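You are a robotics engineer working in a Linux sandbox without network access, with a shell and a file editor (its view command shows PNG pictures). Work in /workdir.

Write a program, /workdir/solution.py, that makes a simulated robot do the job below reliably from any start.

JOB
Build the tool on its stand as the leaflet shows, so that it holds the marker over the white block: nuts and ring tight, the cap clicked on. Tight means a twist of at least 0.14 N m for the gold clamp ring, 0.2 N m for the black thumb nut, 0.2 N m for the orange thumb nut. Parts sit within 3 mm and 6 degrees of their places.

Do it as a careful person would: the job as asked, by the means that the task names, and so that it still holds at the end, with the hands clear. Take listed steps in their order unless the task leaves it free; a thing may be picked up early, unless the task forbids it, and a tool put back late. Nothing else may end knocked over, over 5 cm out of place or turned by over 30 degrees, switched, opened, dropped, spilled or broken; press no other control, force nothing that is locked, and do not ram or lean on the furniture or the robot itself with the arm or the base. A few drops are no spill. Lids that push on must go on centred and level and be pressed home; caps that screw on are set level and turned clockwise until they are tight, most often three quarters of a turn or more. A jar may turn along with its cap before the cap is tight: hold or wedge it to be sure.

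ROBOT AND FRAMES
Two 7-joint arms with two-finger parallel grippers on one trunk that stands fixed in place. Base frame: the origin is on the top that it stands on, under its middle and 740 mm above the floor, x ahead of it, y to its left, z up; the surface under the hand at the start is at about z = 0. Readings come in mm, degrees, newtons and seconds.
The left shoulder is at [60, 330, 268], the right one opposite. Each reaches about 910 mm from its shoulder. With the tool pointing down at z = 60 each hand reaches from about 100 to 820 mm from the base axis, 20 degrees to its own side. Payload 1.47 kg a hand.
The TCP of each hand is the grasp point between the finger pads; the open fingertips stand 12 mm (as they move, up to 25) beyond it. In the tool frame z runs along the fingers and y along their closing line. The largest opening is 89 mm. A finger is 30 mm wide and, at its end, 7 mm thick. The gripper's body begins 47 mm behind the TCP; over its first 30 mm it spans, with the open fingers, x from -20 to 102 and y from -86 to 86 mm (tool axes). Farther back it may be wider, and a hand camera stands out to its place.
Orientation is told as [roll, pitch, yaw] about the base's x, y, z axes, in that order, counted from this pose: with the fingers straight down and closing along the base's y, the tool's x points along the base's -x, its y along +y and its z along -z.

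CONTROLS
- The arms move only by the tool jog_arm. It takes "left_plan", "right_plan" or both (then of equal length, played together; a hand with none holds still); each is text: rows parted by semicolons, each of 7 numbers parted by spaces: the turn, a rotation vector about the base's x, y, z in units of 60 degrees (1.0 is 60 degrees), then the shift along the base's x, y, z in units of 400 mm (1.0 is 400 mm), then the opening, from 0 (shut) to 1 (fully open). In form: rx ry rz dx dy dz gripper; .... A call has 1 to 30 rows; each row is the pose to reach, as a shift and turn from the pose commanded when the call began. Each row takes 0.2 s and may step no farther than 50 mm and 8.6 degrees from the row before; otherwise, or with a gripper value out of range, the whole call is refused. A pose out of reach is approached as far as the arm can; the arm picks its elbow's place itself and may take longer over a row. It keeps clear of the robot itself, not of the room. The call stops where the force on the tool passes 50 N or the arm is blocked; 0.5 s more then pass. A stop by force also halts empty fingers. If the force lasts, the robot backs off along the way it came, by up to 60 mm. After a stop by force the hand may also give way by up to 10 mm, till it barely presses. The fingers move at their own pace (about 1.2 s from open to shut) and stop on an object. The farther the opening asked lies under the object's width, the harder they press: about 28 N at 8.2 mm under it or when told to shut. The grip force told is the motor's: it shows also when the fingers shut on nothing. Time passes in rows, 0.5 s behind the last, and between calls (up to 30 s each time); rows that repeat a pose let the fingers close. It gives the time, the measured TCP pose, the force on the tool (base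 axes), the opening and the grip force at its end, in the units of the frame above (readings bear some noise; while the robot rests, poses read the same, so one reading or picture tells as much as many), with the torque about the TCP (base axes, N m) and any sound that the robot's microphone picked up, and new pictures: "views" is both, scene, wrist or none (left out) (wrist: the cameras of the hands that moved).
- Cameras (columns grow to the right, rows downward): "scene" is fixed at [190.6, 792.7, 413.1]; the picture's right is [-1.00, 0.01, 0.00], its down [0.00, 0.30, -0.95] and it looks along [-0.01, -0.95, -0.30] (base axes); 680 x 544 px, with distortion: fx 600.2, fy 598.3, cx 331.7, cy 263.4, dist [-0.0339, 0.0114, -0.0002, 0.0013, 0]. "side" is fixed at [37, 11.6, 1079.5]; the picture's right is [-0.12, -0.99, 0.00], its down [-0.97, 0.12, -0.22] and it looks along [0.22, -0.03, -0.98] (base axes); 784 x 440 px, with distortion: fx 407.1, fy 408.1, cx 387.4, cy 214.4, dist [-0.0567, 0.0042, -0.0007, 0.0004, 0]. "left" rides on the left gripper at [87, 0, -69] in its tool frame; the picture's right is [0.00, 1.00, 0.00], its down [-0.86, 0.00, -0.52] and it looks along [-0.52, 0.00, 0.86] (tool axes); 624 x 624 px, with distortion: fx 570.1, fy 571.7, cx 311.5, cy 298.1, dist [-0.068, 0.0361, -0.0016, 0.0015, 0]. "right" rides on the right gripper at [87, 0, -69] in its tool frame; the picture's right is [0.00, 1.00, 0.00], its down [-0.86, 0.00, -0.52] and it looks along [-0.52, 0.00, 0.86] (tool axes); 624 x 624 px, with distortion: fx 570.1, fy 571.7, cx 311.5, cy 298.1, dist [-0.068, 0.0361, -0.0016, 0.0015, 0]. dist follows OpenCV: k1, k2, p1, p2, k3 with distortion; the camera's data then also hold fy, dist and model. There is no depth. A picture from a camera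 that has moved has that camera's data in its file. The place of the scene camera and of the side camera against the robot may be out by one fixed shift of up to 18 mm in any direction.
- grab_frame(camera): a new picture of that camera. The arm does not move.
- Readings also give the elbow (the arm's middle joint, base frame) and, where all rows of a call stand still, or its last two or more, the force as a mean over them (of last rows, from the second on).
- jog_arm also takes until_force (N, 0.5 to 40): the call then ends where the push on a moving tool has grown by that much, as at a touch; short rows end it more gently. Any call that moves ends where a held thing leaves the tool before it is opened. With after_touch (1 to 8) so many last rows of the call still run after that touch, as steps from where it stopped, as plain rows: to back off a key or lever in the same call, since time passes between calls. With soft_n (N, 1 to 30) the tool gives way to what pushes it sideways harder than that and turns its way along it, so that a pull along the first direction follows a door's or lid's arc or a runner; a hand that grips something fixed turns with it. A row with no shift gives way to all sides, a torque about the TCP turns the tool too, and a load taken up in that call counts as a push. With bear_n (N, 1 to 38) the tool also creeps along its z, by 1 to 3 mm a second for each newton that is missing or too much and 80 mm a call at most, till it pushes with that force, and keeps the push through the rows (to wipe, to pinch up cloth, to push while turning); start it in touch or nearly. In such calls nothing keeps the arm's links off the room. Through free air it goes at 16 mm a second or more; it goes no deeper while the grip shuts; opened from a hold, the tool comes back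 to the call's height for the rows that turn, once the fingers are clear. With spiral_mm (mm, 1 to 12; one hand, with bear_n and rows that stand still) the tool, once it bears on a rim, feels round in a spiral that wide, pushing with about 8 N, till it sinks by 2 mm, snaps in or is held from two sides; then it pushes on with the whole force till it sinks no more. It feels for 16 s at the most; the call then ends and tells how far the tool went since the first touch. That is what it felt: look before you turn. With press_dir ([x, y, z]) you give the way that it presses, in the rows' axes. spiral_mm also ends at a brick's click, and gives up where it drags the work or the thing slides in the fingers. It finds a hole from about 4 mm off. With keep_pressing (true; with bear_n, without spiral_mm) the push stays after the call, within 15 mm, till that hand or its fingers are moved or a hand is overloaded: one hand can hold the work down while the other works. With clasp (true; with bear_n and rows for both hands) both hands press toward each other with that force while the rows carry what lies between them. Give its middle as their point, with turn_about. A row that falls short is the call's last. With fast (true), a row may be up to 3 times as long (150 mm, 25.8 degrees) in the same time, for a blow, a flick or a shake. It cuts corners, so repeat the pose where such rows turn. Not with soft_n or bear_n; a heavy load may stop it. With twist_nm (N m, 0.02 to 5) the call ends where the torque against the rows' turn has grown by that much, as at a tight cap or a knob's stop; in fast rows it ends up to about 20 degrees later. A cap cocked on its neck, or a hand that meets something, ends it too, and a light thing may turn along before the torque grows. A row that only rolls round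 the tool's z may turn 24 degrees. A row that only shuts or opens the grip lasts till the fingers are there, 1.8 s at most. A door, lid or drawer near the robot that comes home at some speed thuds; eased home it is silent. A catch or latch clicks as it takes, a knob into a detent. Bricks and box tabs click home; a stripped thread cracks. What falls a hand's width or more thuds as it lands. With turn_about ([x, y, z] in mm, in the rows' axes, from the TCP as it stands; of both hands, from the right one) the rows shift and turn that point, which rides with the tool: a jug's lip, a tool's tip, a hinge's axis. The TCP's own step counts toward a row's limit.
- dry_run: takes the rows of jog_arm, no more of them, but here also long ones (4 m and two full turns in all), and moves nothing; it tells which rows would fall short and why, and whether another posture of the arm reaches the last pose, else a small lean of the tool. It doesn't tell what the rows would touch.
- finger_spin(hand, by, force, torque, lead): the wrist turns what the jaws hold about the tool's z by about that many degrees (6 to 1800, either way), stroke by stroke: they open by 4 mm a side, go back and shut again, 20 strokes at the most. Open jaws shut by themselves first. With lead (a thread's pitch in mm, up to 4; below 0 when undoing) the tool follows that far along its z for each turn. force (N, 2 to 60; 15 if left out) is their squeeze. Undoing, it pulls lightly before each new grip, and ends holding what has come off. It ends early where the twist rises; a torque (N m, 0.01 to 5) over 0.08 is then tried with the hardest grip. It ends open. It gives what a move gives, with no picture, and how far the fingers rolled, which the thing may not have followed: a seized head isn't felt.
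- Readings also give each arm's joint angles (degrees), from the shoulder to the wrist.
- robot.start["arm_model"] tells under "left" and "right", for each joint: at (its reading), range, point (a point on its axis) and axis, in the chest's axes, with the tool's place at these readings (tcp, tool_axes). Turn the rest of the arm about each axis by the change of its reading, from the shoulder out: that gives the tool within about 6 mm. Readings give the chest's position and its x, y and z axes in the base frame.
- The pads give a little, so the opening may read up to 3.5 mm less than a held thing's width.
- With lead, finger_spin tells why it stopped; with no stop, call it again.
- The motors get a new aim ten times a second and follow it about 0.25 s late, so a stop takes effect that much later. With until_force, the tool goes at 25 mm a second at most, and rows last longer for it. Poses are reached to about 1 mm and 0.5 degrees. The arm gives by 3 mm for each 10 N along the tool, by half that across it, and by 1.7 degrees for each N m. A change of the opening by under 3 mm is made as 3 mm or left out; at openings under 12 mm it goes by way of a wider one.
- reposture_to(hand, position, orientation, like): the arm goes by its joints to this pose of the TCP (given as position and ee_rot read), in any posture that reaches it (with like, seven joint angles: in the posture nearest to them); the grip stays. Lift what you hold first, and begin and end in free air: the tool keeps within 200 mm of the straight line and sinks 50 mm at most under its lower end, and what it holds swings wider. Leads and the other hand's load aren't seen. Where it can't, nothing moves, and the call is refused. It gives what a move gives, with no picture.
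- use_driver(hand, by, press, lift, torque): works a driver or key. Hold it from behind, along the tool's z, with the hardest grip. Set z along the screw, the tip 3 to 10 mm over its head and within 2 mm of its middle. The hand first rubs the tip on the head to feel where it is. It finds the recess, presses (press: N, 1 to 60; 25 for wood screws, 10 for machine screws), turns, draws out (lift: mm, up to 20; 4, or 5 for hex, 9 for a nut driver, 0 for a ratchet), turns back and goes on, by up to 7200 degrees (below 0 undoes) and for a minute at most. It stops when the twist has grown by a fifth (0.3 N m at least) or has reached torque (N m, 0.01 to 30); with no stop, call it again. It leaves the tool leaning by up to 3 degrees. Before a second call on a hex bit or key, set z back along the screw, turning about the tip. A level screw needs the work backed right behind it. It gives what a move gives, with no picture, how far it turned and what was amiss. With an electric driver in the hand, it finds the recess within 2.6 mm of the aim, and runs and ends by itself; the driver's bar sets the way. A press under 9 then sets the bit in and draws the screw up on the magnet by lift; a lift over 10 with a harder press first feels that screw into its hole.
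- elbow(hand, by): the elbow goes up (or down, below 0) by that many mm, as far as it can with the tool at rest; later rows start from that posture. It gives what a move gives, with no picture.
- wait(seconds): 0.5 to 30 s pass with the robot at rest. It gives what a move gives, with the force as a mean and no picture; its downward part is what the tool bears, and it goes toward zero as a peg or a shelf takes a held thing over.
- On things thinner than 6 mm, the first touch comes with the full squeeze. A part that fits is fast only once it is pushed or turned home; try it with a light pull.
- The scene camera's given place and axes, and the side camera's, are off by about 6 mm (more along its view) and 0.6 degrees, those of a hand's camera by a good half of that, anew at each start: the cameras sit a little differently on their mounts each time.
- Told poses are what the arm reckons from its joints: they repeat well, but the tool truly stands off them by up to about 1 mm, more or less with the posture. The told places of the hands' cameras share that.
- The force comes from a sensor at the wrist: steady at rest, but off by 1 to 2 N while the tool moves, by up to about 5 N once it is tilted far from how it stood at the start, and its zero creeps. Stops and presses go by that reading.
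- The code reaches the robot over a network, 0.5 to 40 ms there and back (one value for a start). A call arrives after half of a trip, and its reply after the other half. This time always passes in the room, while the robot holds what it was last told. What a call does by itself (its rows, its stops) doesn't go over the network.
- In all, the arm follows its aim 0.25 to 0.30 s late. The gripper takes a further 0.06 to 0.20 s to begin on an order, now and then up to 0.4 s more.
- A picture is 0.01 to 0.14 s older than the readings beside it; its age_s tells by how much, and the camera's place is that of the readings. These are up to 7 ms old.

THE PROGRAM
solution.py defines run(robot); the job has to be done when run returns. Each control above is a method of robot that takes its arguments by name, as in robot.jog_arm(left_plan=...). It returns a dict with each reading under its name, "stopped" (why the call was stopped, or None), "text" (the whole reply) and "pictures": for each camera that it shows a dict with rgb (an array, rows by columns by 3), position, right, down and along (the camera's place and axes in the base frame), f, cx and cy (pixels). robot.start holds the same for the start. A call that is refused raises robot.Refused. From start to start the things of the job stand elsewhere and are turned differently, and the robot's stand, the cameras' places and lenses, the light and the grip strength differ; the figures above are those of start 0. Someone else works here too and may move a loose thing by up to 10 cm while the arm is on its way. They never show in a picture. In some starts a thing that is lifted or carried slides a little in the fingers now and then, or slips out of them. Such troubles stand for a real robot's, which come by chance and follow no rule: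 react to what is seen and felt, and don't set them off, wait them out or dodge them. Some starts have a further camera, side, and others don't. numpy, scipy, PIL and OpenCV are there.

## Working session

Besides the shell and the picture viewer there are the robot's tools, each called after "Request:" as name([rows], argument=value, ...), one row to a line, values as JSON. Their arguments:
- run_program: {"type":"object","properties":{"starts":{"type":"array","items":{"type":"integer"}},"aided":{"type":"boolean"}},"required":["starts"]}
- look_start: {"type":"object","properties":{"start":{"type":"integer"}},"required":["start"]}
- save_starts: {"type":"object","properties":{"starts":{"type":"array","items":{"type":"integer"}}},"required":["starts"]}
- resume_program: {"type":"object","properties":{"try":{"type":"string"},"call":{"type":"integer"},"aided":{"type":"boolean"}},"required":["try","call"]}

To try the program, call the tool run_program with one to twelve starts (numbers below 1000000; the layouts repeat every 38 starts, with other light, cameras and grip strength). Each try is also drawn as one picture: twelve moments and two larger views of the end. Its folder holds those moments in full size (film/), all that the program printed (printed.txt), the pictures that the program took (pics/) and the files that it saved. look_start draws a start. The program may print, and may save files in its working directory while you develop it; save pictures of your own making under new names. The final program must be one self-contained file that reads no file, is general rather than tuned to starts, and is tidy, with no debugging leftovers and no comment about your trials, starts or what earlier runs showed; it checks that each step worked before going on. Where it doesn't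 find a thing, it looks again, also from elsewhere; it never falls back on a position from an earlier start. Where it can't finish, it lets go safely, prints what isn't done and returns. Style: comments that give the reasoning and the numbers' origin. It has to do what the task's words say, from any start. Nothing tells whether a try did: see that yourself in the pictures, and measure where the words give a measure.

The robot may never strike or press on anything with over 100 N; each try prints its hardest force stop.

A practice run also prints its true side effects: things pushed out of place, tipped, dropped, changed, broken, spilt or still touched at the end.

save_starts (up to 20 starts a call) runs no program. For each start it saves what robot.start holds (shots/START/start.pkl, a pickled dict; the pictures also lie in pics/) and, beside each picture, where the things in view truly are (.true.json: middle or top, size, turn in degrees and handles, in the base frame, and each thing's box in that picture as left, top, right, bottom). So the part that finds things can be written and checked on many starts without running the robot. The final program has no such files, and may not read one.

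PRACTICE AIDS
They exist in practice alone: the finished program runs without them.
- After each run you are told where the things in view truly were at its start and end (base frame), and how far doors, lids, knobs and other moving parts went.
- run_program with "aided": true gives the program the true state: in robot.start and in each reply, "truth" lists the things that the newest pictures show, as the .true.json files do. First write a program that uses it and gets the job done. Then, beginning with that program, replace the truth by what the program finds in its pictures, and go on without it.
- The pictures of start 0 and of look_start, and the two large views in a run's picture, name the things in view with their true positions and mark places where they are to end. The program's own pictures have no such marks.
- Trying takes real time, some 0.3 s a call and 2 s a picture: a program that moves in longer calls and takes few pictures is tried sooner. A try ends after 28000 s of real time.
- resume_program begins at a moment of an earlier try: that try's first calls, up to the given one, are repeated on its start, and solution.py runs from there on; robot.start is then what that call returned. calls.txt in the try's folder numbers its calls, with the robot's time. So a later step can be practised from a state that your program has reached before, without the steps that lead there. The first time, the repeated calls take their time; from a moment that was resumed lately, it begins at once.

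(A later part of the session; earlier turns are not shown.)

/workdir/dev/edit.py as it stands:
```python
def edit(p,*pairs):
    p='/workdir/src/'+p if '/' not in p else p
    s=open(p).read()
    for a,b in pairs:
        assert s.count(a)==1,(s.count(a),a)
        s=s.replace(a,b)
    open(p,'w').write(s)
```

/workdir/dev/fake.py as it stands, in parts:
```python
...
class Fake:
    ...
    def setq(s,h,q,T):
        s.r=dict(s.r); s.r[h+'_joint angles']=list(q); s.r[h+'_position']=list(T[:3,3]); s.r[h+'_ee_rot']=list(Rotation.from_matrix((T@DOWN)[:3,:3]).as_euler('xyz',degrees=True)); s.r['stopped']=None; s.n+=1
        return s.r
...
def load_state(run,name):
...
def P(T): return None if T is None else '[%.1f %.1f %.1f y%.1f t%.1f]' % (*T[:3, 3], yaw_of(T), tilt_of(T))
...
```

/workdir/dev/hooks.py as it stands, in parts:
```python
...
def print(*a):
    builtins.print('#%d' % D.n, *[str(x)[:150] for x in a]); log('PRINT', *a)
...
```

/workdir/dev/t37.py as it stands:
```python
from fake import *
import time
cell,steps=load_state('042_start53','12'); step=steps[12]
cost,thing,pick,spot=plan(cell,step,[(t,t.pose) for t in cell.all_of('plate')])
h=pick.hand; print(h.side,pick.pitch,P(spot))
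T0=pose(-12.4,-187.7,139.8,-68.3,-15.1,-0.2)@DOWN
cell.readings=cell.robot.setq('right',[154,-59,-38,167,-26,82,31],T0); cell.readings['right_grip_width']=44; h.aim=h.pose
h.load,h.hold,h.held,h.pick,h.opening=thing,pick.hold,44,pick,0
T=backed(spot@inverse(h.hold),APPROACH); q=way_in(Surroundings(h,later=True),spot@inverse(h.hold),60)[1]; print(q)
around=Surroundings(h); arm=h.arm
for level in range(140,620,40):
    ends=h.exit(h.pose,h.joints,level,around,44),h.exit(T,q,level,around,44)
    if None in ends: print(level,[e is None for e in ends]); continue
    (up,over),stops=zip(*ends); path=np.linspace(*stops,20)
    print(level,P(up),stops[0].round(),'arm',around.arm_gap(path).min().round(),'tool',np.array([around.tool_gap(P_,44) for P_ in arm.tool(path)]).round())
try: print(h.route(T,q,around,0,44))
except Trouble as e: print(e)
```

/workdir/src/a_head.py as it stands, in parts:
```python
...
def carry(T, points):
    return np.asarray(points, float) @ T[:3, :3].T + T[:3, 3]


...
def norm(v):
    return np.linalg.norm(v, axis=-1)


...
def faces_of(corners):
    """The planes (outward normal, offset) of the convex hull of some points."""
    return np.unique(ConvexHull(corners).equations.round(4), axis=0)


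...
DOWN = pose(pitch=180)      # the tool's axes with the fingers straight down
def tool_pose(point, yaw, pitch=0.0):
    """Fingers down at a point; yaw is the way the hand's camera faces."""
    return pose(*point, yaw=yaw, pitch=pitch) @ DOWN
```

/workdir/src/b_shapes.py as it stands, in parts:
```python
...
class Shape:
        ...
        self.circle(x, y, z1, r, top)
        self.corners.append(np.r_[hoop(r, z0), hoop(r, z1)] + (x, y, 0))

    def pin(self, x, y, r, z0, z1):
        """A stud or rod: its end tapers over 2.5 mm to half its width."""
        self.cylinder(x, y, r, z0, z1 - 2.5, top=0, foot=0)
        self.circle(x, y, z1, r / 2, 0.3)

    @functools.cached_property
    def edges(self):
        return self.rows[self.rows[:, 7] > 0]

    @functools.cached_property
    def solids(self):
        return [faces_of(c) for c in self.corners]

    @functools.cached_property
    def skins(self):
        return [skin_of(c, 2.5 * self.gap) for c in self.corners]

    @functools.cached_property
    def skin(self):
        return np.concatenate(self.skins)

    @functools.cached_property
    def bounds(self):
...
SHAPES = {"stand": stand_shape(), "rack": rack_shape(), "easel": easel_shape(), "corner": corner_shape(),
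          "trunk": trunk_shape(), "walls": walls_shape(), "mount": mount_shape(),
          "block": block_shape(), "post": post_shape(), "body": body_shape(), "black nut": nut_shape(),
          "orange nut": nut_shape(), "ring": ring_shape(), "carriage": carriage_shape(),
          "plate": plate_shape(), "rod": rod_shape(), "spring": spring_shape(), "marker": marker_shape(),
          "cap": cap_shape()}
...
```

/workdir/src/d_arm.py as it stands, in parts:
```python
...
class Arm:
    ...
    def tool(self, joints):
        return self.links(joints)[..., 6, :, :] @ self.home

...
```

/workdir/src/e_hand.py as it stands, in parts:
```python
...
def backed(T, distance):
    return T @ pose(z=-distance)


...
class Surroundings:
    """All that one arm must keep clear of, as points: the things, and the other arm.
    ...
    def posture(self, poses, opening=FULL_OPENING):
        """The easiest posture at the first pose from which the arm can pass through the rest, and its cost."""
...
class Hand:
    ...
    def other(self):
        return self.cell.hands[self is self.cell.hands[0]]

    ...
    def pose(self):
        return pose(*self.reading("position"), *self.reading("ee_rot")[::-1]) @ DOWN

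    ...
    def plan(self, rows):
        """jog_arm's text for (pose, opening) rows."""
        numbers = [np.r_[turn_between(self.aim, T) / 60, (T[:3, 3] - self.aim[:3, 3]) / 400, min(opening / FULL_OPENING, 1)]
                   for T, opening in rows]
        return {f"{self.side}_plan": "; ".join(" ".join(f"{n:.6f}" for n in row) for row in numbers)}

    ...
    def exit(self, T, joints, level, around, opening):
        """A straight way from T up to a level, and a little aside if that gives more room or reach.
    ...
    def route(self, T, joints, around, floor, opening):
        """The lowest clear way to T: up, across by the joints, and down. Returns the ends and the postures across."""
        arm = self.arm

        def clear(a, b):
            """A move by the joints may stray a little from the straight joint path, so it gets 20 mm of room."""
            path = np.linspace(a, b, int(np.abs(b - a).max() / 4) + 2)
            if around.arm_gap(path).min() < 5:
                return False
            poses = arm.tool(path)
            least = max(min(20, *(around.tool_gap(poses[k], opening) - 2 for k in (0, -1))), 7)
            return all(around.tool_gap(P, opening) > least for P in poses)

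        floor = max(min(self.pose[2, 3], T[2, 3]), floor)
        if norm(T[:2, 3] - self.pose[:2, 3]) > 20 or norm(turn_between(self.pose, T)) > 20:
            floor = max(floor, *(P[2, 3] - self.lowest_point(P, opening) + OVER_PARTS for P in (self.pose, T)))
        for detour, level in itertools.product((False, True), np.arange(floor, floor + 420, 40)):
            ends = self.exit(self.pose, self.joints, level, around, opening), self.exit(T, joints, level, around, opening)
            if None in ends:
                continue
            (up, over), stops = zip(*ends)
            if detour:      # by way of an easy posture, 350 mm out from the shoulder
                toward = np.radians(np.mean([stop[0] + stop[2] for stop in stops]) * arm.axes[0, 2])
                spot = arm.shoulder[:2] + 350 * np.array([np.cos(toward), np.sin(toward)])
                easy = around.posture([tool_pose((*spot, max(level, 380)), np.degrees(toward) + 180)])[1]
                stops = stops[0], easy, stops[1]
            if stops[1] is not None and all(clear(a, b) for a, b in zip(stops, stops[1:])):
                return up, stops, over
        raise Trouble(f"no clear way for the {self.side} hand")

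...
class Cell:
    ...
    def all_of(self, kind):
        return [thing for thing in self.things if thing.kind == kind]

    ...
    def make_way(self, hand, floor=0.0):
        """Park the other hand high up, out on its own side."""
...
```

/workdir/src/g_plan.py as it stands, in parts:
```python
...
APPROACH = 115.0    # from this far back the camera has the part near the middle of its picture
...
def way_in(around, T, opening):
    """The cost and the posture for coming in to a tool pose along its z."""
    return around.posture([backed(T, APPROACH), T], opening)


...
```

View /workdir/shots/10/pics/000_side.png

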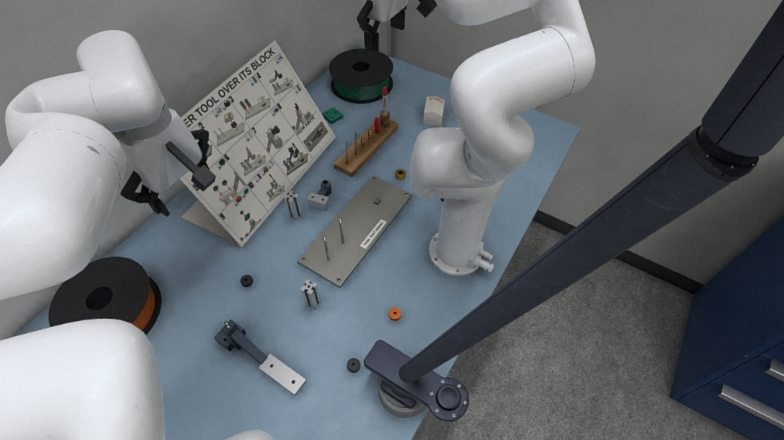

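```bash
cd /workdir/dev; timeout 300 python t37.py 2>&1 | tail -30; cat edit.py; cat r1.py; cat mk.py
```

```text
right -15 [320.0 166.0 0.0 y150.0 t0.0]
[61.27 42.08  1.17 69.22 -0.21 83.7   2.29]
140 [-12.4 -187.7 139.8 y111.7 t164.9] [154. -59. -38. 167. -26.  82.  31.] arm -46.0 tool [43.  7.  0.  5. 13. 18. 15. 26. 21.  1.  0.  0.  0.  0.  0.  0.  0. 18. 44. 60.]
180 [-12.4 -187.7 180.0 y111.7 t164.9] [152. -60. -31. 162. -20.  89.  29.] arm -42.0 tool [39. 12.  0.  4. 16. 16. 11. 17. 17.  0.  0.  0.  0.  0.  0.  0.  0. 12. 41. 60.]
220 [-12.4 -187.7 220.0 y111.7 t164.9] [152. -60. -28. 156. -16.  95.  29.] arm -45.0 tool [37. 17.  0.  6. 20. 15. 11. 12. 27.  0.  0.  0.  0.  0.  0.  0.  0.  6. 38. 60.]
260 [-12.4 -187.7 260.0 y111.7 t164.9] [153. -59. -25. 150. -14. 100.  29.] arm -48.0 tool [38. 20.  5.  8. 25. 17. 12.  9. 11.  0.  0.  0.  0.  0.  0.  0.  0.  2. 35. 60.]
300 [-12.4 -187.7 300.0 y111.7 t164.9] [153. -57. -23. 143. -11. 106.  29.] arm -18.0 tool [41. 27. 13. 12. 25. 30. 27. 21. 24. 13.  4.  0.  0.  0.  0.  0.  8. 40. 60. 60.]
340 [-12.4 -187.7 340.0 y111.7 t164.9] [154. -55. -21. 135. -10. 111.  29.] arm -24.0 tool [45. 31. 19. 17. 28. 34. 30. 24. 11.  0.  0.  0.  0.  0.  0.  0.  3. 36. 60. 60.]
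380 [-12.4 -187.7 380.0 y111.7 t164.9] [155. -52. -20. 127.  -8. 116.  29.] arm -40.0 tool [49. 35. 26. 23. 31. 35. 28. 20. 16.  0.  0.  0.  0.  0.  0.  0.  0.  0. 24. 56.]
420 [-12.4 -187.7 420.0 y111.7 t164.9] [155. -48. -19. 118.  -7. 121.  29.] arm 28.0 tool [53. 42. 36. 36. 42. 56. 52. 51. 38. 18.  7.  9. 19. 19. 21. 28. 47. 60. 60. 60.]
460 [-12.4 -187.7 460.0 y111.7 t164.9] [147. -42. -15. 109.  -4. 126.  23.] arm 10.0 tool [57. 47. 40. 37. 39. 50. 46. 44. 35. 33. 13.  0.  0.  0.  0.  0.  1.  5. 26. 52.]
500 [True, False]
540 [True, True]
580 [True, True]
no clear way for the right hand
def edit(p,*pairs):
    p='/workdir/src/'+p if '/' not in p else p
    s=open(p).read()
    for a,b in pairs:
        assert s.count(a)==1,(s.count(a),a)
        s=s.replace(a,b)
    open(p,'w').write(s)

def run(robot):
    steps = []; D.robot = robot; D.done = 0
    try:
        if STATE:
            cell, steps = restore(robot, pickle.loads(base64.b64decode(STATE)))
        else:
            cell = Cell(robot); Survey(cell).run()
            steps = leaflet(cell.stand)
            for t in cell.things: log(t.kind, P(t.pose), 'LOST' * t.lost)
        D.steps = steps
        for k, step in list(enumerate(steps))[D.done:LAST]:
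            snapshot(cell, steps, k); log('STEP', k, step.kind, 'at call', D.n)
            do_step(cell, step); D.done = k + 1
        print('built')
    except Exception as e:
        log(traceback.format_exc()); print('ENDED at step %d' % D.done, repr(e))
    if steps: snapshot(cell, steps, 'end')
    for h in cell.hands:
        log(h.side, h.mount[:3, 3], turn_between(np.eye(4), h.mount))
        if D.done == 17: cell.make_way(h)
"""mk.py runner [last] [state.pkl]"""
import sys,glob,base64,ast,pickle
src=''.join(open(f).read() for f in sorted(glob.glob('/workdir/src/[a-y]_*.py')))+open('/workdir/dev/hooks.py').read()
last=int(sys.argv[2]) if len(sys.argv)>2 else 99
st=base64.b64encode(open(sys.argv[3],'rb').read()).decode() if len(sys.argv)>3 else ''
if st: print('resume at call',pickle.load(open(sys.argv[3],'rb'))['n'])
src+=f'\nLAST={last}\nSTATE={st!r}\n'+open('/workdir/dev/'+sys.argv[1]).read()
ast.parse(src); open('/workdir/solution.py','w').write(src)
```

```bash
cd /workdir/dev; python - <<'EOF'
from edit import edit
edit('e_hand.py',
('''        """The lowest clear way to T: up, across by the joints, and down. Returns the ends and the postures across."""
        arm = self.arm

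        def clear(a, b):
''','''        """The lowest clear way to T: up, across by the joints, and down. Returns the ends and the postures across.

        If need be, it goes by way of one or two easy postures, 350 mm out from the shoulder.
        """
        arm = self.arm

        @functools.cache
        def clear(a, b):
'''),
('''            path = np.linspace(a, b, int(np.abs(b - a).max() / 4) + 2)
''','''            path = np.linspace(a, b, int(np.abs(np.subtract(b, a)).max() / 4) + 2)
'''),
('''        floor = max(min(self.pose[2, 3], T[2, 3]), floor)
''','''        @functools.cache
        def exits(level):
            return self.exit(self.pose, self.joints, level, around, opening), self.exit(T, joints, level, around, opening)

        @functools.cache
        def easy(azimuth):
            return around.posture([tool_pose(carry(pose(*arm.shoulder[:2], 0, azimuth), (350, 0, 420)), azimuth + 180)])[1]

        floor = max(min(self.pose[2, 3], T[2, 3]), floor)
'''),
('''        for detour, level in itertools.product((False, True), np.arange(floor, floor + 420, 40)):
            ends = self.exit(self.pose, self.joints, level, around, opening), self.exit(T, joints, level, around, opening)
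            if None in ends:
                continue
            (up, over), stops = zip(*ends)
            if detour:      # by way of an easy posture, 350 mm out from the shoulder
                toward = np.radians(np.mean([stop[0] + stop[2] for stop in stops]) * arm.axes[0, 2])
                spot = arm.shoulder[:2] + 350 * np.array([np.cos(toward), np.sin(toward)])
                easy = around.posture([tool_pose((*spot, max(level, 380)), np.degrees(toward) + 180)])[1]
                stops = stops[0], easy, stops[1]
            if stops[1] is not None and all(clear(a, b) for a, b in zip(stops, stops[1:])):
                return up, stops, over
''','''        for detours, level in itertools.product(range(3), np.arange(floor, floor + 420, 40)):
            if None not in exits(level):
                (up, over), (first, last) = zip(*exits(level))
                ways = ([first, *map(easy, azimuths), last] for azimuths in itertools.permutations(range(-90, 91, 30), detours))
                ways = [np.array(way) for way in ways if all(stop is not None for stop in way)]
                for stops in sorted(ways, key=lambda way: norm(np.diff(way, axis=0)).sum()):
                    if all(clear(tuple(a), tuple(b)) for a, b in zip(stops, stops[1:])):
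                        return up, stops, over
'''))
EOF
cat > t37.py <<'EOF'
from fake import *
import time
cell,steps=load_state('042_start53','12'); step=steps[12]
cost,thing,pick,spot=plan(cell,step,[(t,t.pose) for t in cell.all_of('plate')])
h=pick.hand; print(h.side,pick.pitch,P(spot))
cell.make_way(h); print(P(h.other.pose))
T0=pose(-12.4,-187.7,139.8,-68.3,-15.1,-0.2)@DOWN
cell.readings=cell.robot.setq('right',[154,-59,-38,167,-26,82,31],T0); cell.readings['right_grip_width']=44; h.aim=h.pose
h.load,h.hold,h.held,h.pick,h.opening=thing,pick.hold,44,pick,0
T=backed(spot@inverse(h.hold),APPROACH); q=way_in(Surroundings(h,later=True),spot@inverse(h.hold),60)[1]; print(q)
around=Surroundings(h); arm=h.arm
t0=time.time()
try: up,stops,over=h.route(T,q,around,0,44); print(P(up),stops.round(),P(over),[P(arm.tool(s)) for s in stops])
except Trouble as e: print(e)
print(time.time()-t0)
EOF
timeout 300 python t37.py 2>&1 | tail -30; cat lib.py | head -30; python --version
```

```text
right -15 [320.0 166.0 0.0 y150.0 t0.0]
[84.4 598.8 460.0 y15.0 t179.8]
[61.27 42.08  1.17 69.22 -0.21 83.7   2.29]
[-12.4 -187.7 223.3 y111.7 t164.9] [[152. -60. -27. 156. -16.  95.  29.]
 [ 30. -22.   0. 107.   0.  95.  -0.]
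 [ 61.  41.   1.  57.  -0.  97.   2.]] [336.0 193.8 223.3 y60.0 t165.0] ['[-12.4 -187.7 223.2 y111.7 t164.9]', '[363.1 -155.1 420.0 y30.0 t180.0]', '[336.0 193.8 223.3 y60.0 t165.0]']
1.877027988433838
"""loads the src parts as one module namespace"""
import glob,sys,types,pickle,os,json
m=types.ModuleType('sol')
for f in sorted(glob.glob('/workdir/src/[a-y]_*.py')): exec(compile(open(f).read(),f,'exec'),m.__dict__)
globals().update({k:v for k,v in m.__dict__.items() if not k.startswith('__')})
class FakeHand:
    def __init__(s,e=np.zeros(6)):
        s.at=None; s.mount=np.eye(4); s.mount[:3,3]=e[:3]; s.mount[:3,:3]=Rotation.from_rotvec(e[3:],degrees=True).as_matrix()
    def reading(s,name): return s.at
def told_view(p,h,opening=88.8,at=None):
    class H:
        side=getattr(h,'side','')
        def reading(s,n): return np.array(p['position'])-np.c_[p['right'],p['down'],p['along']]@CAMERA[:3,:3].T@CAMERA[:3,3] if at is None else at
    v=View(p,H(),opening); v.hand=h; return v
def look_of(run,n):
    side,mount,opening,*at=pickle.load(open(f'/workdir/runs/{run}/fits.pkl','rb'))[2][n]
    h=FakeHand(); h.mount=mount; h.side=side; return told_view(picture(run,n,side),h,opening,*at)
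def overlay(view,items,zoom=None,size=620,gamma=.7,rot=True):
    im=(255*(view.rgb[:,:,::-1]/255.)**gamma).astype(np.uint8); P=[]
    for it in items:
        sh,T=it[:2]; sh=SHAPES[sh] if isinstance(sh,str) else sh
        s=Sight(view,sh,T); P.append(view.project(carry(T,s.points))[0])
    A=np.concatenate(P) if P else np.zeros((0,2))
    if zoom and len(A): lo=A.min(0)-zoom; hi=A.max(0)+zoom
    else: lo=np.zeros(2); hi=view.size
    z=size/max(hi-lo); im=cv2.warpAffine(im,np.array([[z,0,-z*lo[0]],[0,z,-z*lo[1]]]),(size,size),flags=cv2.INTER_CUBIC)
    for k,p in enumerate(P):
        for u in (p-lo)*z: cv2.circle(im,(int(u[0]*16),int(u[1]*16)),12,[(0,0,255),(0,255,0),(255,0,255),(0,255,255)][k%4],-1,cv2.LINE_AA,4)
    return cv2.rotate(im,cv2.ROTATE_180) if rot else im
NAMES={'block mount':'mount','white sample block':'block','profile post':'post','tool body':'body','marker carriage':'carriage','green spring plate':'plate','black thumb nut':'black nut','orange thumb nut':'orange nut','gold clamp ring':'ring','guide rod':'rod','coil spring':'spring','tracing marker':'marker','red pen cap':'cap'}
Python 3.13.15
```

```bash
cd /workdir/dev; cat > t40.py <<'EOF'
from fake import *
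import scipy; print(scipy.__version__)
for kind in ('mount','block','body','carriage','plate'):
    s=SHAPES[kind]; vol=np.array([ConvexHull(c).volume for c in s.corners]); com=vol@np.array([c.mean(0) for c in s.corners])/vol.sum()
    print(kind,'com',com.round(1),'skin mean',s.skin.mean(0).round(1),'middle',s.middle)
    pts=np.concatenate(s.corners); F=faces_of(pts)
    for f in F:
        foot=com-f[:3]*(com@f[:3]+f[3]); out=(F[:,:3]@foot+F[:,3]).max()
        if out<0.05: print('   up',(-f[:3]).round(2),'height %.1f'%-(com@f[:3]+f[3]),'tilt %.0f'%np.degrees(np.arccos(-f[2])))
EOF
python t40.py; cat t38.py; cat hooks.py
```

```text
1.16.1
mount com [-0.   0.  11.1] skin mean [ 0.  -0.2 13.6] middle [ 0.   0.  16.6]
   up [ 0.96  0.19 -0.22] height 26.3 tilt 103
   up [ 0.96 -0.19 -0.22] height 26.3 tilt 103
   up [ 0.81  0.54 -0.22] height 26.3 tilt 103
   up [ 0.81 -0.54 -0.22] height 26.3 tilt 103
   up [ 0.55 -0.   -0.83] height 24.5 tilt 147
   up [ 0.54  0.81 -0.22] height 26.3 tilt 103
   up [ 0.54 -0.81 -0.22] height 26.3 tilt 103
   up [ 0.54  0.36 -0.76] height 25.7 tilt 139
   up [ 0.54 -0.36 -0.76] height 25.7 tilt 139
   up [ 0.19  0.96 -0.22] height 26.3 tilt 103
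   up [ 0.19 -0.96 -0.22] height 26.3 tilt 103
   up [ 0.    0.48 -0.88] height 23.3 tilt 152
   up [-0. -0.  1.] height 11.1 tilt 0
   up [ 0.  0. -1.] height 22.1 tilt 180
   up [ 0.   -0.48 -0.88] height 23.3 tilt 152
   up [-0.19  0.96 -0.22] height 26.3 tilt 103
   up [-0.19 -0.96 -0.22] height 26.3 tilt 103
   up [-0.54  0.36 -0.76] height 25.7 tilt 139
   up [-0.54 -0.36 -0.76] height 25.7 tilt 139
   up [-0.54  0.81 -0.22] height 26.3 tilt 103
   up [-0.54 -0.81 -0.22] height 26.3 tilt 103
   up [-0.55 -0.   -0.83] height 24.5 tilt 147
   up [-0.81  0.54 -0.22] height 26.3 tilt 103
   up [-0.81 -0.54 -0.22] height 26.3 tilt 103
   up [-0.96  0.19 -0.22] height 26.3 tilt 103
   up [-0.96 -0.19 -0.22] height 26.3 tilt 103
block com [ 0.   1.4 21.5] skin mean [-0.7  0.6 17.4] middle [ 0.   0.  20.1]
   up [ 0.97  0.   -0.25] height 38.3 tilt 104
   up [-0.  1.  0.] height 28.4 tilt 90
   up [-0.    0.28 -0.96] height 16.4 tilt 164
   up [0. 0. 1.] height 21.5 tilt 0
   up [-0. -1. -0.] height 25.6 tilt 90
   up [-0.97 -0.   -0.25] height 38.3 tilt 104
body com [22.8  0.  19.8] skin mean [24.1 -0.7 25.5] middle [-0.05  0.   52.75]
   up [ 0.51 -0.   -0.86] height 57.8 tilt 150
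   up [ 0.05  0.98 -0.18] height 22.0 tilt 100
   up [ 0.05 -0.98 -0.18] height 22.0 tilt 100
   up [ 0.04  1.   -0.  ] height 22.1 tilt 90
   up [ 0.04 -1.    0.  ] height 22.1 tilt 90
   up [0. 0. 1.] height 19.8 tilt 0
   up [-0.89 -0.   -0.45] height 72.0 tilt 117
   up [-1. -0. -0.] height 78.5 tilt 90
carriage com [-6.6 -0.  14.9] skin mean [-1.2 -0.3 16. ] middle [-0.1  0.  18. ]
   up [ 1. -0. -0.] height 29.9 tilt 90
   up [ 0.12 -0.   -0.99] height 18.4 tilt 173
   up [0. 0. 1.] height 14.9 tilt 0
   up [-0.27  0.96  0.  ] height 21.0 tilt 90
   up [-0.27 -0.96 -0.  ] height 21.0 tilt 90
plate com [0. 0. 6.] skin mean [-0.1 -0.4  5.4] middle [0.   0.   5.95]
   up [ 1. -0. -0.] height 22.0 tilt 90
   up [-0.  1. -0.] height 24.0 tilt 90
   up [0. 0. 1.] height 6.0 tilt 0
   up [-0. -0. -1.] height 6.0 tilt 180
   up [-0. -1. -0.] height 24.0 tilt 90
   up [-1. -0. -0.] height 22.0 tilt 90
"""slips: when they happened and how the part was found"""
import sys,re,glob
for f in sorted(sum((glob.glob('/workdir/runs/%s*/log.txt'%a) for a in sys.argv[1:]),[])):
    L=open(f).read().split('\n'); run=f.split('/')[-2]
    for i,l in enumerate(L):
        if l.startswith('PRINT') and 'slipped' in l:
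            calls=[x for x in L[:i] if re.match(r'  #\d+ t',x)]
            m=re.search(r"#(\d+) t(\d+)\S+ (\w+) (\w) \d+ (\{.*?\})? \[(.*?)\]",calls[-1])
            k=next((k for k in range(2,30) if re.search(r' w \S+ 0\.\d',calls[-k])),0); t0=re.search(r' t(\d+)',calls[-k+1])[1]
            found=next((x for x in L[i:] if 'FOUND' in x or x.startswith('STEP')),'none')
            print(run,'#'+m[1],l[10:].split(' slipped')[0].ljust(10),m[3],'calls since grip',k-2,'s',int(m[2])-int(t0),[round(x) for x in eval(m[6])],'thud' in calls[-1],found.strip()[:60].split('middle')[0])

# ---- development hooks
import pickle, time, base64, traceback, sys, io, builtins
np.set_printoptions(precision=2, suppress=True, linewidth=220)
class D: n = 0; cell = None; file = None; fits = []; t0 = time.time(); looks = []; truth = {}; robot = None; steps = []; model = None; cams = {}; before = None
def log(*a):
    if D.file is None: D.file = open('log.txt', 'w')
    builtins.print(*[round(float(x), 2) if isinstance(x, (float, np.floating)) else x for x in a], file=D.file, flush=True)
def print(*a):
    builtins.print('#%d' % D.n, *[str(x)[:150] for x in a]); log('PRINT', *a)
def P(T):
    return None if T is None else '[%.1f %.1f %.1f y%.1f t%.1f]' % (*T[:3, 3], yaw_of(T), tilt_of(T))
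_call = Cell.call
def _logged_call(self, control, **k):
    D.cell = self
    if D.before: k = D.before(self, control, k)
    try: r = _call(self, control, **k)
    except Trouble as e:
        D.n += 1; log('  #%d' % D.n, control, 'REFUSED', e); raise
    D.n += 1
    side = k.get('hand') or k.get('camera') or ('left' if 'left_plan' in k else 'right')
    if control == 'grab_frame':
        if 'truth' in r: D.truth[D.n] = r['truth']
        log('  #%d look %s' % (D.n, side)); return r
    extra = {a: b for a, b in k.items() if not a.endswith('_plan') and a not in ('views', 'hand', 'position', 'orientation', 'like', 'press_dir')}
    if control == 'dry_run': log('  #%d dry' % D.n, r['text'][:200]); return r
    known = ('time_s', 'chest', 'left_', 'right_')
    more = [l for l in r['text'].split('\n') if l and not l.startswith(known) and 'joints allow' not in l]
    log('  #%d t%.0f/%.0f %s %s' % (D.n, r['time_s'], time.time() - D.t0, control[:3], side[0]), len(k.get(side + '_plan', '').split(';')), extra or '', r[side + '_position'], r[side + '_ee_rot'],
        'F', r[side + '_force'], 'M', r[side + '_torque'], 'w', r[side + '_grip_width'], r[side + '_gripper_force'], 'q', ','.join('%.0f' % x for x in r[side + '_joint angles']), *more)
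    return r
Cell.call = _logged_call
_look = Hand.look
def _numbered_look(self):
    v = _look(self); v.n = D.n; D.looks.append(D.n); D.cams[D.n] = (self.side, self.mount.copy(), v.opening, v.tool[:3, 3].copy()); return v
Hand.look = _numbered_look
KIND = {id(s): k for k, s in SHAPES.items()}
def note(view, who, shape, T0, T, s, **more):
    D.fits.append(dict(n=getattr(view, 'n', 0), side=view.hand.side, mount=view.hand.mount.copy(), opening=view.opening, who=who, kind=KIND.get(id(shape)), T0=T0, T=T, sup=s, **{'riders': [], 'others': [], **more}))
_fit = fit
def fit(view, shape, T, free=ON_TABLE, reaches=(6, 4, 3, 2, 2), others=(), axes=None, riders=()):
    R, s = _fit(view, shape, T, free, reaches, others, axes, riders)
    who = sys._getframe(1).f_code.co_name
    if who not in ('search', '<listcomp>', 'calibrate'):
        A = (np.eye(4) if axes is None else axes)[:3, :3]
        log('    fit', who, KIND.get(id(shape)), 'sup %.2f' % s, 'd', A.T @ (carry(R, shape.middle) - carry(T, shape.middle)), A.T @ turn_between(T, R))
        note(view, who, shape, T, R, s, free=free, axes=axes, reaches=reaches, riders=[(KIND.get(id(a)), b) for a, b in riders], others=[(KIND.get(id(a)), b) for a, b in others])
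    return R, s
_search = search
def search(view, kind, around, radius, count=4, others=()):
    r = _search(view, kind, around, radius, count, others)
    if radius < 300:
        log('    search', kind, radius, [(round(float(s), 2), (T[:2, 3] - around).round(1).tolist()) for s, T in r])
        for s, T in r[:1]: note(view, 'search', SHAPES[kind], T, T, s, others=[(KIND.get(id(a)), b) for a, b in others])
    return r
_polish = polish
def polish(clues, shape, T, *a, **k):
    s, R = _polish(clues, shape, T, *a, **k)
    who = sys._getframe(1).f_code.co_name
    if who not in ('best_pose', '<listcomp>'):
        log('    polish', who, KIND.get(id(shape)), '%.2f' % s, P(T), '->', P(R))
        for c in clues: note(c.view, who, shape, T, R, s)
    return s, R
_best_pose = best_pose
def best_pose(clues, kind, centre):
    s, T = _best_pose(clues, kind, centre); log('    best_pose', kind, centre, '%.2f' % s, P(T))
    for c in clues if T is not None else (): note(c.view, 'best%d' % len(D.fits), SHAPES[kind], T, T, s)
    return s, T
_leads = leads
def leads(*a):
    r = _leads(*a); log('    leads', [(round(float(m), 2), p.round().tolist(), int(v)) for m, p, v in r]); return r
_plan = plan
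def plan(cell, step, starts, relays=None):
    if relays is not None: return _plan(cell, step, starts, relays)
    t = time.time(); r = cost, thing, pick, spot = _plan(cell, step, starts)
    log('  PLAN %s cost %.1f (%.1fs)' % (step.kind, cost, time.time() - t), *(() if pick is None else (pick.hand.side, 'pick %.1f pitch %d graze %s open %.0f' % (pick.cost, pick.pitch, pick.grazing, pick.opening), 'thing', P(thing.pose), 'spot', P(spot))))
    return r
def _announce(name):
    f = globals()[name]
    def g(*a, **k):
        log(' >', name, *[getattr(x, 'kind', '') for x in a if hasattr(x, 'kind')]); return f(*a, **k)
    globals()[name] = g
for _name in ('find', 'set_down', 'install', 'tighten', 'press_home', 'check', 'true_up', 'recover', 'lower'): _announce(_name)
_find = find
def find(cell, thing):
    snapshot(cell, D.steps, 'find%d' % D.n)
    _find(cell, thing); log('  FOUND', thing.kind, P(thing.pose), 'middle', thing.middle, 'in rack' * bool(thing.base)); builtins.print('#%d found' % D.n, thing.kind, P(thing.pose))
CLASSES = {c.__name__: c for c in (Thing, Step, Hand, Cell, Pick, Arm)}
class Saver(pickle.Pickler):
    def persistent_id(self, o):
        if isinstance(o, type) and CLASSES.get(o.__name__) is o: return 'c', o.__name__
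        if isinstance(o, Shape): return 's', KIND[id(o)]
        if o is D.robot: return 'r', 0
class Loader(pickle.Unpickler):
    def persistent_load(self, p):
        return CLASSES[p[1]] if p[0] == 'c' else SHAPES[p[1]] if p[0] == 's' else D.robot
def snapshot(cell, steps, name):
    keep = cell.readings; cell.readings = {k: v for k, v in keep.items() if k not in ('pictures', 'truth')}
    f = io.BytesIO(); Saver(f).dump((cell, [{k: s.__dict__[k] for k in ('thing', 'turned', 'begun')} for s in steps])); cell.readings = keep
    pickle.dump(dict(n=D.n, blob=f.getvalue(), done=getattr(D, 'done', 0)), open('state_%s.pkl' % name, 'wb'))
    pickle.dump((D.fits, D.looks, D.cams), open('fits.pkl', 'wb')); pickle.dump(D.truth, open('truth.pkl', 'wb'))
def restore(robot, st):
    D.robot = robot; cell, saved = Loader(io.BytesIO(st['blob'])).load()
    steps = leaflet(cell.stand)
    for s, d in zip(steps, saved): s.__dict__.update(d)
    D.n, D.done = st['n'], st['done']
    return cell, steps
```

```bash
cd /workdir; sed -n '/^TOP_FACES/,$p' src/c_vision.py; grep -n "def striped_end" -A22 src/*.py | head -40
```

```text
TOP_FACES = {"stand": (12, 3.0, np.arange(-111, -68, 1.5)), "rack": (20, 2.5, np.arange(-150, -29, 2.5)),
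             "easel": (3, 3.0, np.arange(-12, 13, 1.5)),
             "mount": (24.3, 1.5, [0]), "block": (35, 2.0, np.arange(0, 180, 6)),
             "post": (75, 1.0, np.arange(0, 90, 9)), "body": (13.8, 2.0, np.arange(0, 180, 4)),
             "black nut": (14.5, 1.0, [0]), "orange nut": (14.5, 1.0, [0]), "ring": (15, 1.0, [0]),
             "carriage": (29.7, 1.5, np.arange(0, 360, 7.5)), "plate": (11.9, 1.5, np.arange(0, 90, 6))}
# The turns that look alike to that search; the whole model then tells them apart.
LOOK_ALIKE = {"mount": range(0, 180, 20), "block": (0, 180), "body": (0, 180), "plate": (0, 90, 180, 270)}


def top_face(kind):
    """The level edges of the top face, about their own middle; and that middle."""
    edges = SHAPES[kind].edges
    slack = 6 if kind == "block" else 1
    edges = edges[(np.abs(edges[:, 2] - TOP_FACES[kind][0]) < slack) & (np.abs(edges[:, 5]) < 0.5)]
    if kind == "mount":
        edges = edges[norm(edges[:, :2]) > 20]
    middle = (edges[:, :2].min(0) + edges[:, :2].max(0)) / 2
    return edges[:, :2] - middle, np.arctan2(edges[:, 4], edges[:, 3]), middle


def candidates(view, kind, around, radius, count):
    """The likeliest poses of a standing thing: its top face is slid over a plan of the picture."""
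    height, pitch, yaws = TOP_FACES[kind]
    points, angles, middle = top_face(kind)
    size = fft.next_fast_len(int(2 * (radius + norm(points).max() + norm(middle)) / pitch))
    axis = (np.arange(size) - size // 2) * pitch
    x, y = np.meshgrid(around[0] + axis, around[1] + axis)
    pixels, depth = view.project(np.stack([x, y, np.full_like(x, height)], -1))
    pixels = pixels.astype(np.float32)
    valid = cv2.remap(view.open_mask, pixels, None, cv2.INTER_NEAREST) * (depth < 750)
    if valid.sum() < 50:
        return []
    coarse = pitch * view.focal[0] / np.median(depth[valid > 0])
    source = cv2.GaussianBlur(view.smooth, (0, 0), 0.35 * coarse) if coarse > 1.3 else view.smooth
    plan = cv2.remap(source, pixels, None, cv2.INTER_LINEAR, borderMode=cv2.BORDER_REPLICATE)
    field = edge_field(plan * valid[..., None].astype(np.float32), 0.9)
    spectrum = fft.fft2((field * cv2.erode(valid, np.ones((9, 9), np.uint8))).astype(np.complex64))
    best, best_yaw = np.full((size, size), -1, np.float32), np.zeros((size, size))
    for yaw in yaws:
        column, row = (points @ pose(yaw=yaw)[:2, :2].T / pitch).round().astype(int).T
        stamp = np.zeros((size, size), np.complex64)
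        np.add.at(stamp, (row, column), -np.exp(2j * (angles + np.radians(yaw))) / len(points))
        score = fft.ifft2(spectrum * fft.fft2(stamp).conj()).real
        best_yaw[score > best] = yaw
        best = np.maximum(best, score)
    apart = 2 * int(9 / pitch) + 1
    peak = (best == cv2.dilate(best, np.ones((apart, apart), np.uint8))) & (best > 0.13)
    rows, columns = np.nonzero(peak & (np.hypot(x - around[0], y - around[1]) < radius + norm(middle)))
    order = np.argsort(-best[rows, columns])[:count]
    return [[pose(x[r, c], y[r, c], 0, best_yaw[r, c] + turn) @ pose(*-middle) for turn in LOOK_ALIKE.get(kind, (0,))]
            for r, c in zip(rows[order], columns[order])]


def patch(x0, x1, y0, y1, z):
    return np.array([(x, y, z) for x in np.linspace(x0, x1, 5) for y in np.linspace(y0, y1, 5)])


# Spots on each kind that show its own colour from above.
SWATCHES = {"stand": patch(-30, 60, -25, 45, 12), "rack": patch(-105, 60, 15, 25, 20), "mount": hoop(19, 24.3),
            "easel": patch(3, 5, -200, 200, 10),
            "block": patch(-25, 10, -15, 15, 38), "post": hoop(5.3, 75), "body": patch(-75, -40, -12, 12, 13.8),
            "black nut": hoop(8, 15), "orange nut": hoop(8, 15), "ring": hoop(9.6, 15),
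            "carriage": patch(-33, -18, -7, 7, 29.7), "plate": patch(-3, 18, -8, 8, 11.9),
            "rod": hoop(1, 60), "spring": hoop(3, 17), "marker": hoop(2, 110), "cap": hoop(3, 30)}


def coloured_like(view, kind, colours):
    """Which of the colours fit a kind of thing. Shares of red, green and blue bear any light."""
    red, green, blue = colours = np.moveaxis(colours + 3, -1, 0)
    light = colours.sum(0) / view.table_colour.sum()
    warm = np.log(red / blue) - np.log(view.table_colour[0] / view.table_colour[2])
    if kind in ("orange nut", "marker", "cap"):
        return (red > 1.55 * green) & (red > (2 if kind == "orange nut" else 1.5) * blue)
    if kind == "ring":
        return (green > 1.5 * blue) & (0.95 * green < red) & (red < 1.55 * green)
    if kind == "spring":
        return (warm > 0.25) & (red < 1.55 * green)
    if kind == "plate":
        return (green > 1.35 * red) & (green > blue)
    if kind == "rack":
        return (red > 1.1 * green) & (1.1 * green > 1.2 * blue)
    if kind == "rod":       # a mirror
        return warm < 0.6
    grey = (colours.max(0) < 1.45 * colours.min(0)) & (warm > 0.08)
    return grey & (light < 0.75 if kind in ("black nut", "mount") else light > 0.45)


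def right_colour(view, kind, T):
    colours = view.colours(carry(T, SWATCHES[kind]))
    return len(colours) > 4 and coloured_like(view, kind, np.median(colours, 0))


def striped_end(view, T):
    """How much redder the block is near its +x end than near the other."""
    def redness(sign):
        colours = view.colours(carry(T, [(sign * x, y, 39) for x in np.arange(16, 29) for y in (-8, 0, 8)]))
        return np.mean(colours[:, 0] / (colours[:, 1] + 5)) if len(colours) else 1.0
    return redness(1) - redness(-1)


def ends_on_table(view, T):
    """Whether paper gives way to table at each lower corner of the easel that is in view, and one is."""
    def blueness(x, y, z):
        points = carry(T, [(x, y, z)])
        colours = view.colours(points[~view.behind_fingers(points)]) + 3
        return np.log(colours[0, 2] / colours[0, 0] * view.table_colour[0] / view.table_colour[2]) if len(colours) else None
    corners = [(blueness(5, 200 * side, 12), blueness(12, 232 * side, 0)) for side in (-1, 1)]
    return (any(None not in corner for corner in corners)
            and all((paper is None or paper < -0.1) and (table is None or table > -0.12) for paper, table in corners))


def search(view, kind, around, radius, count=4, others=()):
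    """The standing things of one kind in a view, best first, as (support, pose)."""
    shape, found = SHAPES[kind], []
    for turns in candidates(view, kind, around, radius, count):
        if not any(right_colour(view, kind, T) for T in turns):
            continue
        if kind == "block":
            turns = [max(turns, key=lambda T: striped_end(view, T))]
        if kind == "easel":     # only its lower edge was matched, and that slides along itself
            slides = [turns[0] @ pose(y=y) for y in range(-240, 241, 8)]
            turns = sorted((T for T in slides if ends_on_table(view, T)),
                           key=lambda T: -Sight(view, shape, T).backing(T, 5))[:2]
            if not turns:
                continue
        # The search is good to about 3 mm, which is more pixels in a near picture.
        reach = int(np.clip(3 * view.focal[0] / norm(turns[0][:3, 3] - view.eye), 4, 10))
        tries = [fit(view, shape, T, reaches=(reach, 3), others=others) for T in turns]
        T, support = fit(view, shape, max(tries, key=lambda t: t[1])[0], reaches=(3, 2, 2), others=others)
        if kind == "block" and striped_end(view, T) < 0.08:
            continue
        if right_colour(view, kind, T):
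            found.append((support * min(1.0, 0.4 + Sight(view, shape, T).share), T))
    return sorted(found, key=lambda f: -f[0])

src/c_vision.py:314:def striped_end(view, T):
src/c_vision.py-315-    """How much redder the block is near its +x end than near the other."""
src/c_vision.py-316-    def redness(sign):
src/c_vision.py-317-        colours = view.colours(carry(T, [(sign * x, y, 39) for x in np.arange(16, 29) for y in (-8, 0, 8)]))
src/c_vision.py-318-        return np.mean(colours[:, 0] / (colours[:, 1] + 5)) if len(colours) else 1.0
src/c_vision.py-319-    return redness(1) - redness(-1)
src/c_vision.py-320-
src/c_vision.py-321-
src/c_vision.py-322-def ends_on_table(view, T):
src/c_vision.py-323-    """Whether paper gives way to table at each lower corner of the easel that is in view, and one is."""
src/c_vision.py-324-    def blueness(x, y, z):
src/c_vision.py-325-        points = carry(T, [(x, y, z)])
src/c_vision.py-326-        colours = view.colours(points[~view.behind_fingers(points)]) + 3
src/c_vision.py-327-        return np.log(colours[0, 2] / colours[0, 0] * view.table_colour[0] / view.table_colour[2]) if len(colours) else None
src/c_vision.py-328-    corners = [(blueness(5, 200 * side, 12), blueness(12, 232 * side, 0)) for side in (-1, 1)]
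src/c_vision.py-329-    return (any(None not in corner for corner in corners)
src/c_vision.py-330-            and all((paper is None or paper < -0.1) and (table is None or table > -0.12) for paper, table in corners))
src/c_vision.py-331-
src/c_vision.py-332-
src/c_vision.py-333-def search(view, kind, around, radius, count=4, others=()):
src/c_vision.py-334-    """The standing things of one kind in a view, best first, as (support, pose)."""
src/c_vision.py-335-    shape, found = SHAPES[kind], []
src/c_vision.py-336-    for turns in candidates(view, kind, around, radius, count):
```

```bash
cd /workdir; cat src/f_survey.py
```

```text
# ---------------------------------------------------------------- finding things

ON_BENCH = {"stand": 1, "easel": 1, "rack": 1, "body": 1, "block": 1, "mount": 1, "carriage": 1, "plate": 1,
            "post": 2, "black nut": 2, "orange nut": 1, "ring": 1}
# Where the other parts stand in the rack: along it, and the height of their lower end.
IN_RACK = (("rod", -95, 4), ("rod", -55, 4), ("spring", -20, 20), ("spring", 15, 20), ("cap", 50, 20), ("marker", 90, 23))


def overlap(a, b):
    """Whether two things claim the same room, by more than the 4 mm that a far look may be off."""
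    apart = norm(carry(a.pose, a.shape.middle) - carry(b.pose, b.shape.middle))
    if not 22 < apart < 450:
        return apart <= 22
    for outer, inner in ((a, b), (b, a)):
        back = inverse(outer.pose) @ inner.pose
        points = carry(back, np.r_[inner.shape.skin[::3], [inner.shape.middle]])
        if any((points @ faces[:, :3].T + faces[:, 3]).max(1).min() < -4 for faces in outer.shape.solids):
            return True
    return False


def in_frame(tool, points):
    """Which points a hand's camera would show well: inside the picture, and not near the fingers."""
    local = carry(inverse(tool @ CAMERA), points)
    x, y = local[:, :2].T / np.maximum(local[:, 2], 1)
    return (np.abs(x) < 0.47 - 0.5 * (y - 0.05).clip(0)) & (y > -0.45) & (y < 0.33)


def calibrate(hand, views):
    """Correct the camera's place on the hand so that all its looks at the stand agree.

    In each look the stand and the open fingers are fitted freely. The fingers
    fix where the camera is; the stand, seen from several sides, how it is turned.
    Until the stand has been found, the fingers alone must do.
    """
    stand = hand.cell.stand
    others = hand.cell.solids(without=[stand])
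    # What is expected: the mount within 2 to 3 mm and 0.3 degrees; the stand flat on the table.
    prior = np.r_[2, 2, 3, np.radians([0.3] * 3), 20, 20, 1.5, np.radians([0.15, 0.15, 5])] ** -2.0
    total, stand_pose = np.zeros(12), stand.pose if stand else pose()
    for turn, reaches in enumerate(((16, 10, 6, 4), (40, 24, 16, 10, 6, 3), (16, 10, 6, 3), (4, 2, 2))):
        A, b = np.diag(prior), -prior * total
        for view, shape in itertools.product(views, [SHAPES["stand"]] * bool(stand) + [OPEN_FINGERS] * bool(turn)):
            is_stand = shape is not OPEN_FINGERS
            expected = stand_pose if is_stand else view.tool
            centre = expected[:3, 3]
            T, support = fit(view, shape, expected, (3, 3, 3, 0.3, 0.3, 0.3) if turn else ON_TABLE,
                             reaches[-4:] if is_stand else reaches, others)
            if support < (0.5 if is_stand else 0.75):
                continue
            seen, pull = Sight(view, shape, T, others).equations(T, centre, 2)
            pull += seen @ np.r_[T[:3, 3] - centre, np.radians(turn_between(expected, T))]
            # Each look at the stand has an error of its own: the arm reckons to 0.5 mm, and the
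            # plate's bevelled edge leaves its distance open. The fingers are the same in all looks.
            slip = np.r_[(0.5, 0.5, 2) if is_stand else (0.1, 0.1, 0.1), np.radians([0.15, 0.15, 0.1])]
            loosen = np.linalg.inv(np.eye(6) + seen * slip ** 2) / (1 if is_stand else len(views))
            R, lever = view.camera[:3, :3], np.cross(np.eye(3), centre - view.eye)
            jacobian = np.c_[np.block([[R, -lever @ R], [0 * R, R]]), -np.eye(6) * is_stand]
            A, b = A + jacobian.T @ loosen @ seen @ jacobian, b - jacobian.T @ loosen @ pull
        step = np.linalg.solve(A, b)
        total += step
        hand.mount = hand.mount @ twisted(np.eye(4), step[:6], np.zeros(3))
        stand_pose = twisted(stand_pose, step[6:], stand_pose[:3, 3])


def stations_round(hand, point):
    """Up to three tool poses, well apart, from which the hand's camera looks at a point; and their total cost."""
    around, options = Surroundings(hand, later=True), []
    for yaw, (distance, pitch, cost) in itertools.product(range(0, 360, 30), ((320, 0, 0), (320, 20, 1), (430, 10, 2))):
        T = tool_pose(point, yaw, pitch) @ pose(*(-CAMERA[:3, 3] - distance * CAMERA[:3, 2]))
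        if around.tool_gap(T, FULL_OPENING) > 25:
            eye = carry(T, CAMERA[:3, 3])
            hidden = any(blocked(shape.solids, carry(inverse(at), [point]), carry(inverse(at), eye))[0]
                         for shape, at in hand.cell.solids())
            options.append((cost + 3 * hidden + around.posture([T])[0] + hand.distrust(T), yaw, T))
    chosen = []
    for cost, yaw, T in sorted(options, key=lambda option: option[0]):
        if cost < 8 and len(chosen) < 3 and all(abs(wrap(yaw - other)) > 70 for _, other, _ in chosen):
            chosen.append((cost, yaw, T))
    return sum(cost - 8 for cost, _, _ in chosen), [T for _, _, T in chosen]


def look_round(hands, point, count=3):
    """Pictures of a point from so many sides, by the hand that reaches round it best."""
    # A hand that is parked has a long way to come.
    _, stations, hand = min(((cost + norm(hand.pose[:2, 3] - point[:2]) / 200, stations, hand) for hand in hands
                             for cost, stations in [stations_round(hand, point)]), key=lambda option: option[0])
    views = []
    for T in stations[:count]:
        try:
            hand.cell.make_way(hand)
            hand.travel(T, opening=FULL_OPENING)
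            views.append(hand.look())
        except Trouble as why:
            print(why)
            hand.failures.append(T)
    return views


class Survey:
    """Looks over the bench from high up, always from where most of the unseen table shows."""

    HEIGHT = 400.0      # the fingertips stay over 100 mm above the easel, the tallest thing

    def __init__(self, cell):
        self.cell = cell
        self.spots = np.array([(x, y, 10.0) for x in range(-20, 700, 40) for y in range(-960, 961, 40)])
        self.views, self.sightings = [], []

    def shown(self, tool):
        shown = in_frame(tool, self.spots)
        for thing in self.cell.things:
            if thing.kind in ("trunk", "easel", "corner"):
                back = inverse(thing.pose)
                shown[shown] = ~blocked(thing.shape.solids, carry(back, self.spots[shown]),
                                        carry(back @ tool, CAMERA[:3, 3]), -12)
        return shown

    def next_station(self, hand, looks):
        """The best place for another look by this hand, while its half has table seen fewer times than that."""
        side = np.sign(hand.arm.shoulder[1])
        seen = sum(self.shown(view.tool) * 1 for view in self.views) + np.zeros(len(self.spots))
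        wanted = self.cell.on_bench(self.spots) & (side * self.spots[:, 1] > -30) & (seen < looks)
        around = Surroundings(hand)
        stations = [tool_pose((x, side * y, self.HEIGHT), yaw) for x in (260, 350, 440)
                    for y in range(-60, 560, 100) for yaw in range(0, 360, 30)]
        gains = [(self.shown(T) & wanted).sum() for T in stations]
        for k in np.argsort(gains)[::-1]:
            if gains[k] < 4:
                break
            if around.tool_gap(stations[k], FULL_OPENING) > 45 and around.posture([stations[k]])[0] < 1:
                return stations[k]
        return None

    def study(self, view):
        if np.allclose(view.hand.mount, np.eye(4)):
            calibrate(view.hand, [view])
        self.views.append(view)
        ahead = view.eye[:2] + 250 * view.camera[:2, 2] / norm(view.camera[:2, 2])
        zones = {kind: (ahead, 330) for kind in TOP_FACES if kind != "easel"}
        if self.cell.stand:     # any long edge passes for the easel's, so it is only sought behind the stand
            zones["easel"] = self.cell.stand.pose[:2, 3] + (220, 45), 150, 8
        self.sightings += [(support, kind, T, view) for kind, zone in zones.items()
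                           for support, T in search(view, kind, *zone) if support > 0.55]
        self.sort_out()

    def sort_out(self):
        """Keep the best-supported sightings that fit together: no two in one place, none behind the easel."""
        def agreeing(kind, T):
            """The same thing in other views, which are off by up to 12 mm before the cameras are calibrated."""
            best = {}
            for support, other, at, view in self.sightings:
                if other == kind and norm(at[:2, 3] - T[:2, 3]) < 14:
                    best[view] = max(best.get(view, (0,)), (support, *at[:2, 3]))
            return np.array(list(best.values()))

        ranked = []
        for support, kind, T, view in self.sightings:
            same = agreeing(kind, T)
            middle = np.average(same[:, 1:], 0, weights=same[:, 0] - 0.5)
            ranked.append((support + 0.08 * min(len(same) - 1, 2), kind, shifted(T, *(middle - T[:2, 3])), view))
        order = {"stand": 0, "easel": 1, "rack": 2}
        ranked.sort(key=lambda r: (order.get(r[1], 3), -r[0]))
        cell = self.cell
        cell.things = cell.all_of("trunk")
        for score, kind, T, view in ranked:
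            thing = Thing(kind, T)
            if (score < 0.7 or len(cell.all_of(kind)) >= ON_BENCH[kind]
                    or not (100 < T[0, 3] < 450 if kind == "stand" else cell.stand and cell.on_bench(T[None, :3, 3])[0])
                    or any(overlap(thing, other) for other in cell.things)
                    or any(blocked(e.shape.solids, carry(inverse(e.pose), [thing.middle]), carry(inverse(e.pose), view.eye), 5)[0]
                           for e in cell.all_of("easel"))):
                continue
            cell.things.append(thing)
            if kind == "stand":
                cell.things += [Thing("corner", pose(*(T[:2, 3] + corner))) for corner in CORNERS]
        # Until the stand tells where the walls are, they are taken to be as near as the bench allows.
        cell.things.append(Thing("walls", pose(*(cell.stand.pose[:2, 3] if cell.stand else (230, 230)))))
        for rack in cell.all_of("rack"):
            cell.things += [Thing(kind, rack.pose @ pose(x, 0, z), rack) for kind, x, z in IN_RACK]

    def missing(self):
        return [kind for kind, count in ON_BENCH.items() if len(self.cell.all_of(kind)) < count]

    def sweep(self, looks):
        """Look until all the table has been seen so many times; after the first round, only while something is missing."""
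        for hand in self.cell.hands:
            for _ in range(8):
                station = self.next_station(hand, looks) if looks == 1 or self.missing() else None
                if station is None:
                    break
                self.cell.make_way(hand, self.HEIGHT)
                hand.travel(station, floor=self.HEIGHT)
                self.study(hand.look())

    def calibrate(self):
        """Calibrate both cameras on three looks at the stand or more, and study all the pictures anew."""
        stand, views = self.cell.stand, self.views
        for hand in self.cell.hands:
            good = sum(Sight(view, stand.shape, stand.pose).share > 0.6 for view in views if view.hand is hand)
            if good < 3:
                views += look_round([hand], stand.middle, 3 - good)
            calibrate(hand, [view for view in views if view.hand is hand])
        self.views, self.sightings = [], []
        for view in views:
            self.study(view)

    def run(self):
        cell = self.cell
        self.sort_out()
        for looks in (1, 2, 3):
            if not cell.stand:
                self.sweep(looks)
        if cell.stand:
            self.calibrate()
        for looks in (1, 2, 3):
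            self.sweep(looks)
        for kind in self.missing():
            if kind in ("stand", "rack", "easel"):
                raise Trouble(f"the {kind} was not found")
            for _ in range(ON_BENCH[kind] - len(cell.all_of(kind))):
                cell.things.append(Thing(kind, cell.stand.pose))
                cell.things[-1].lost = True
```

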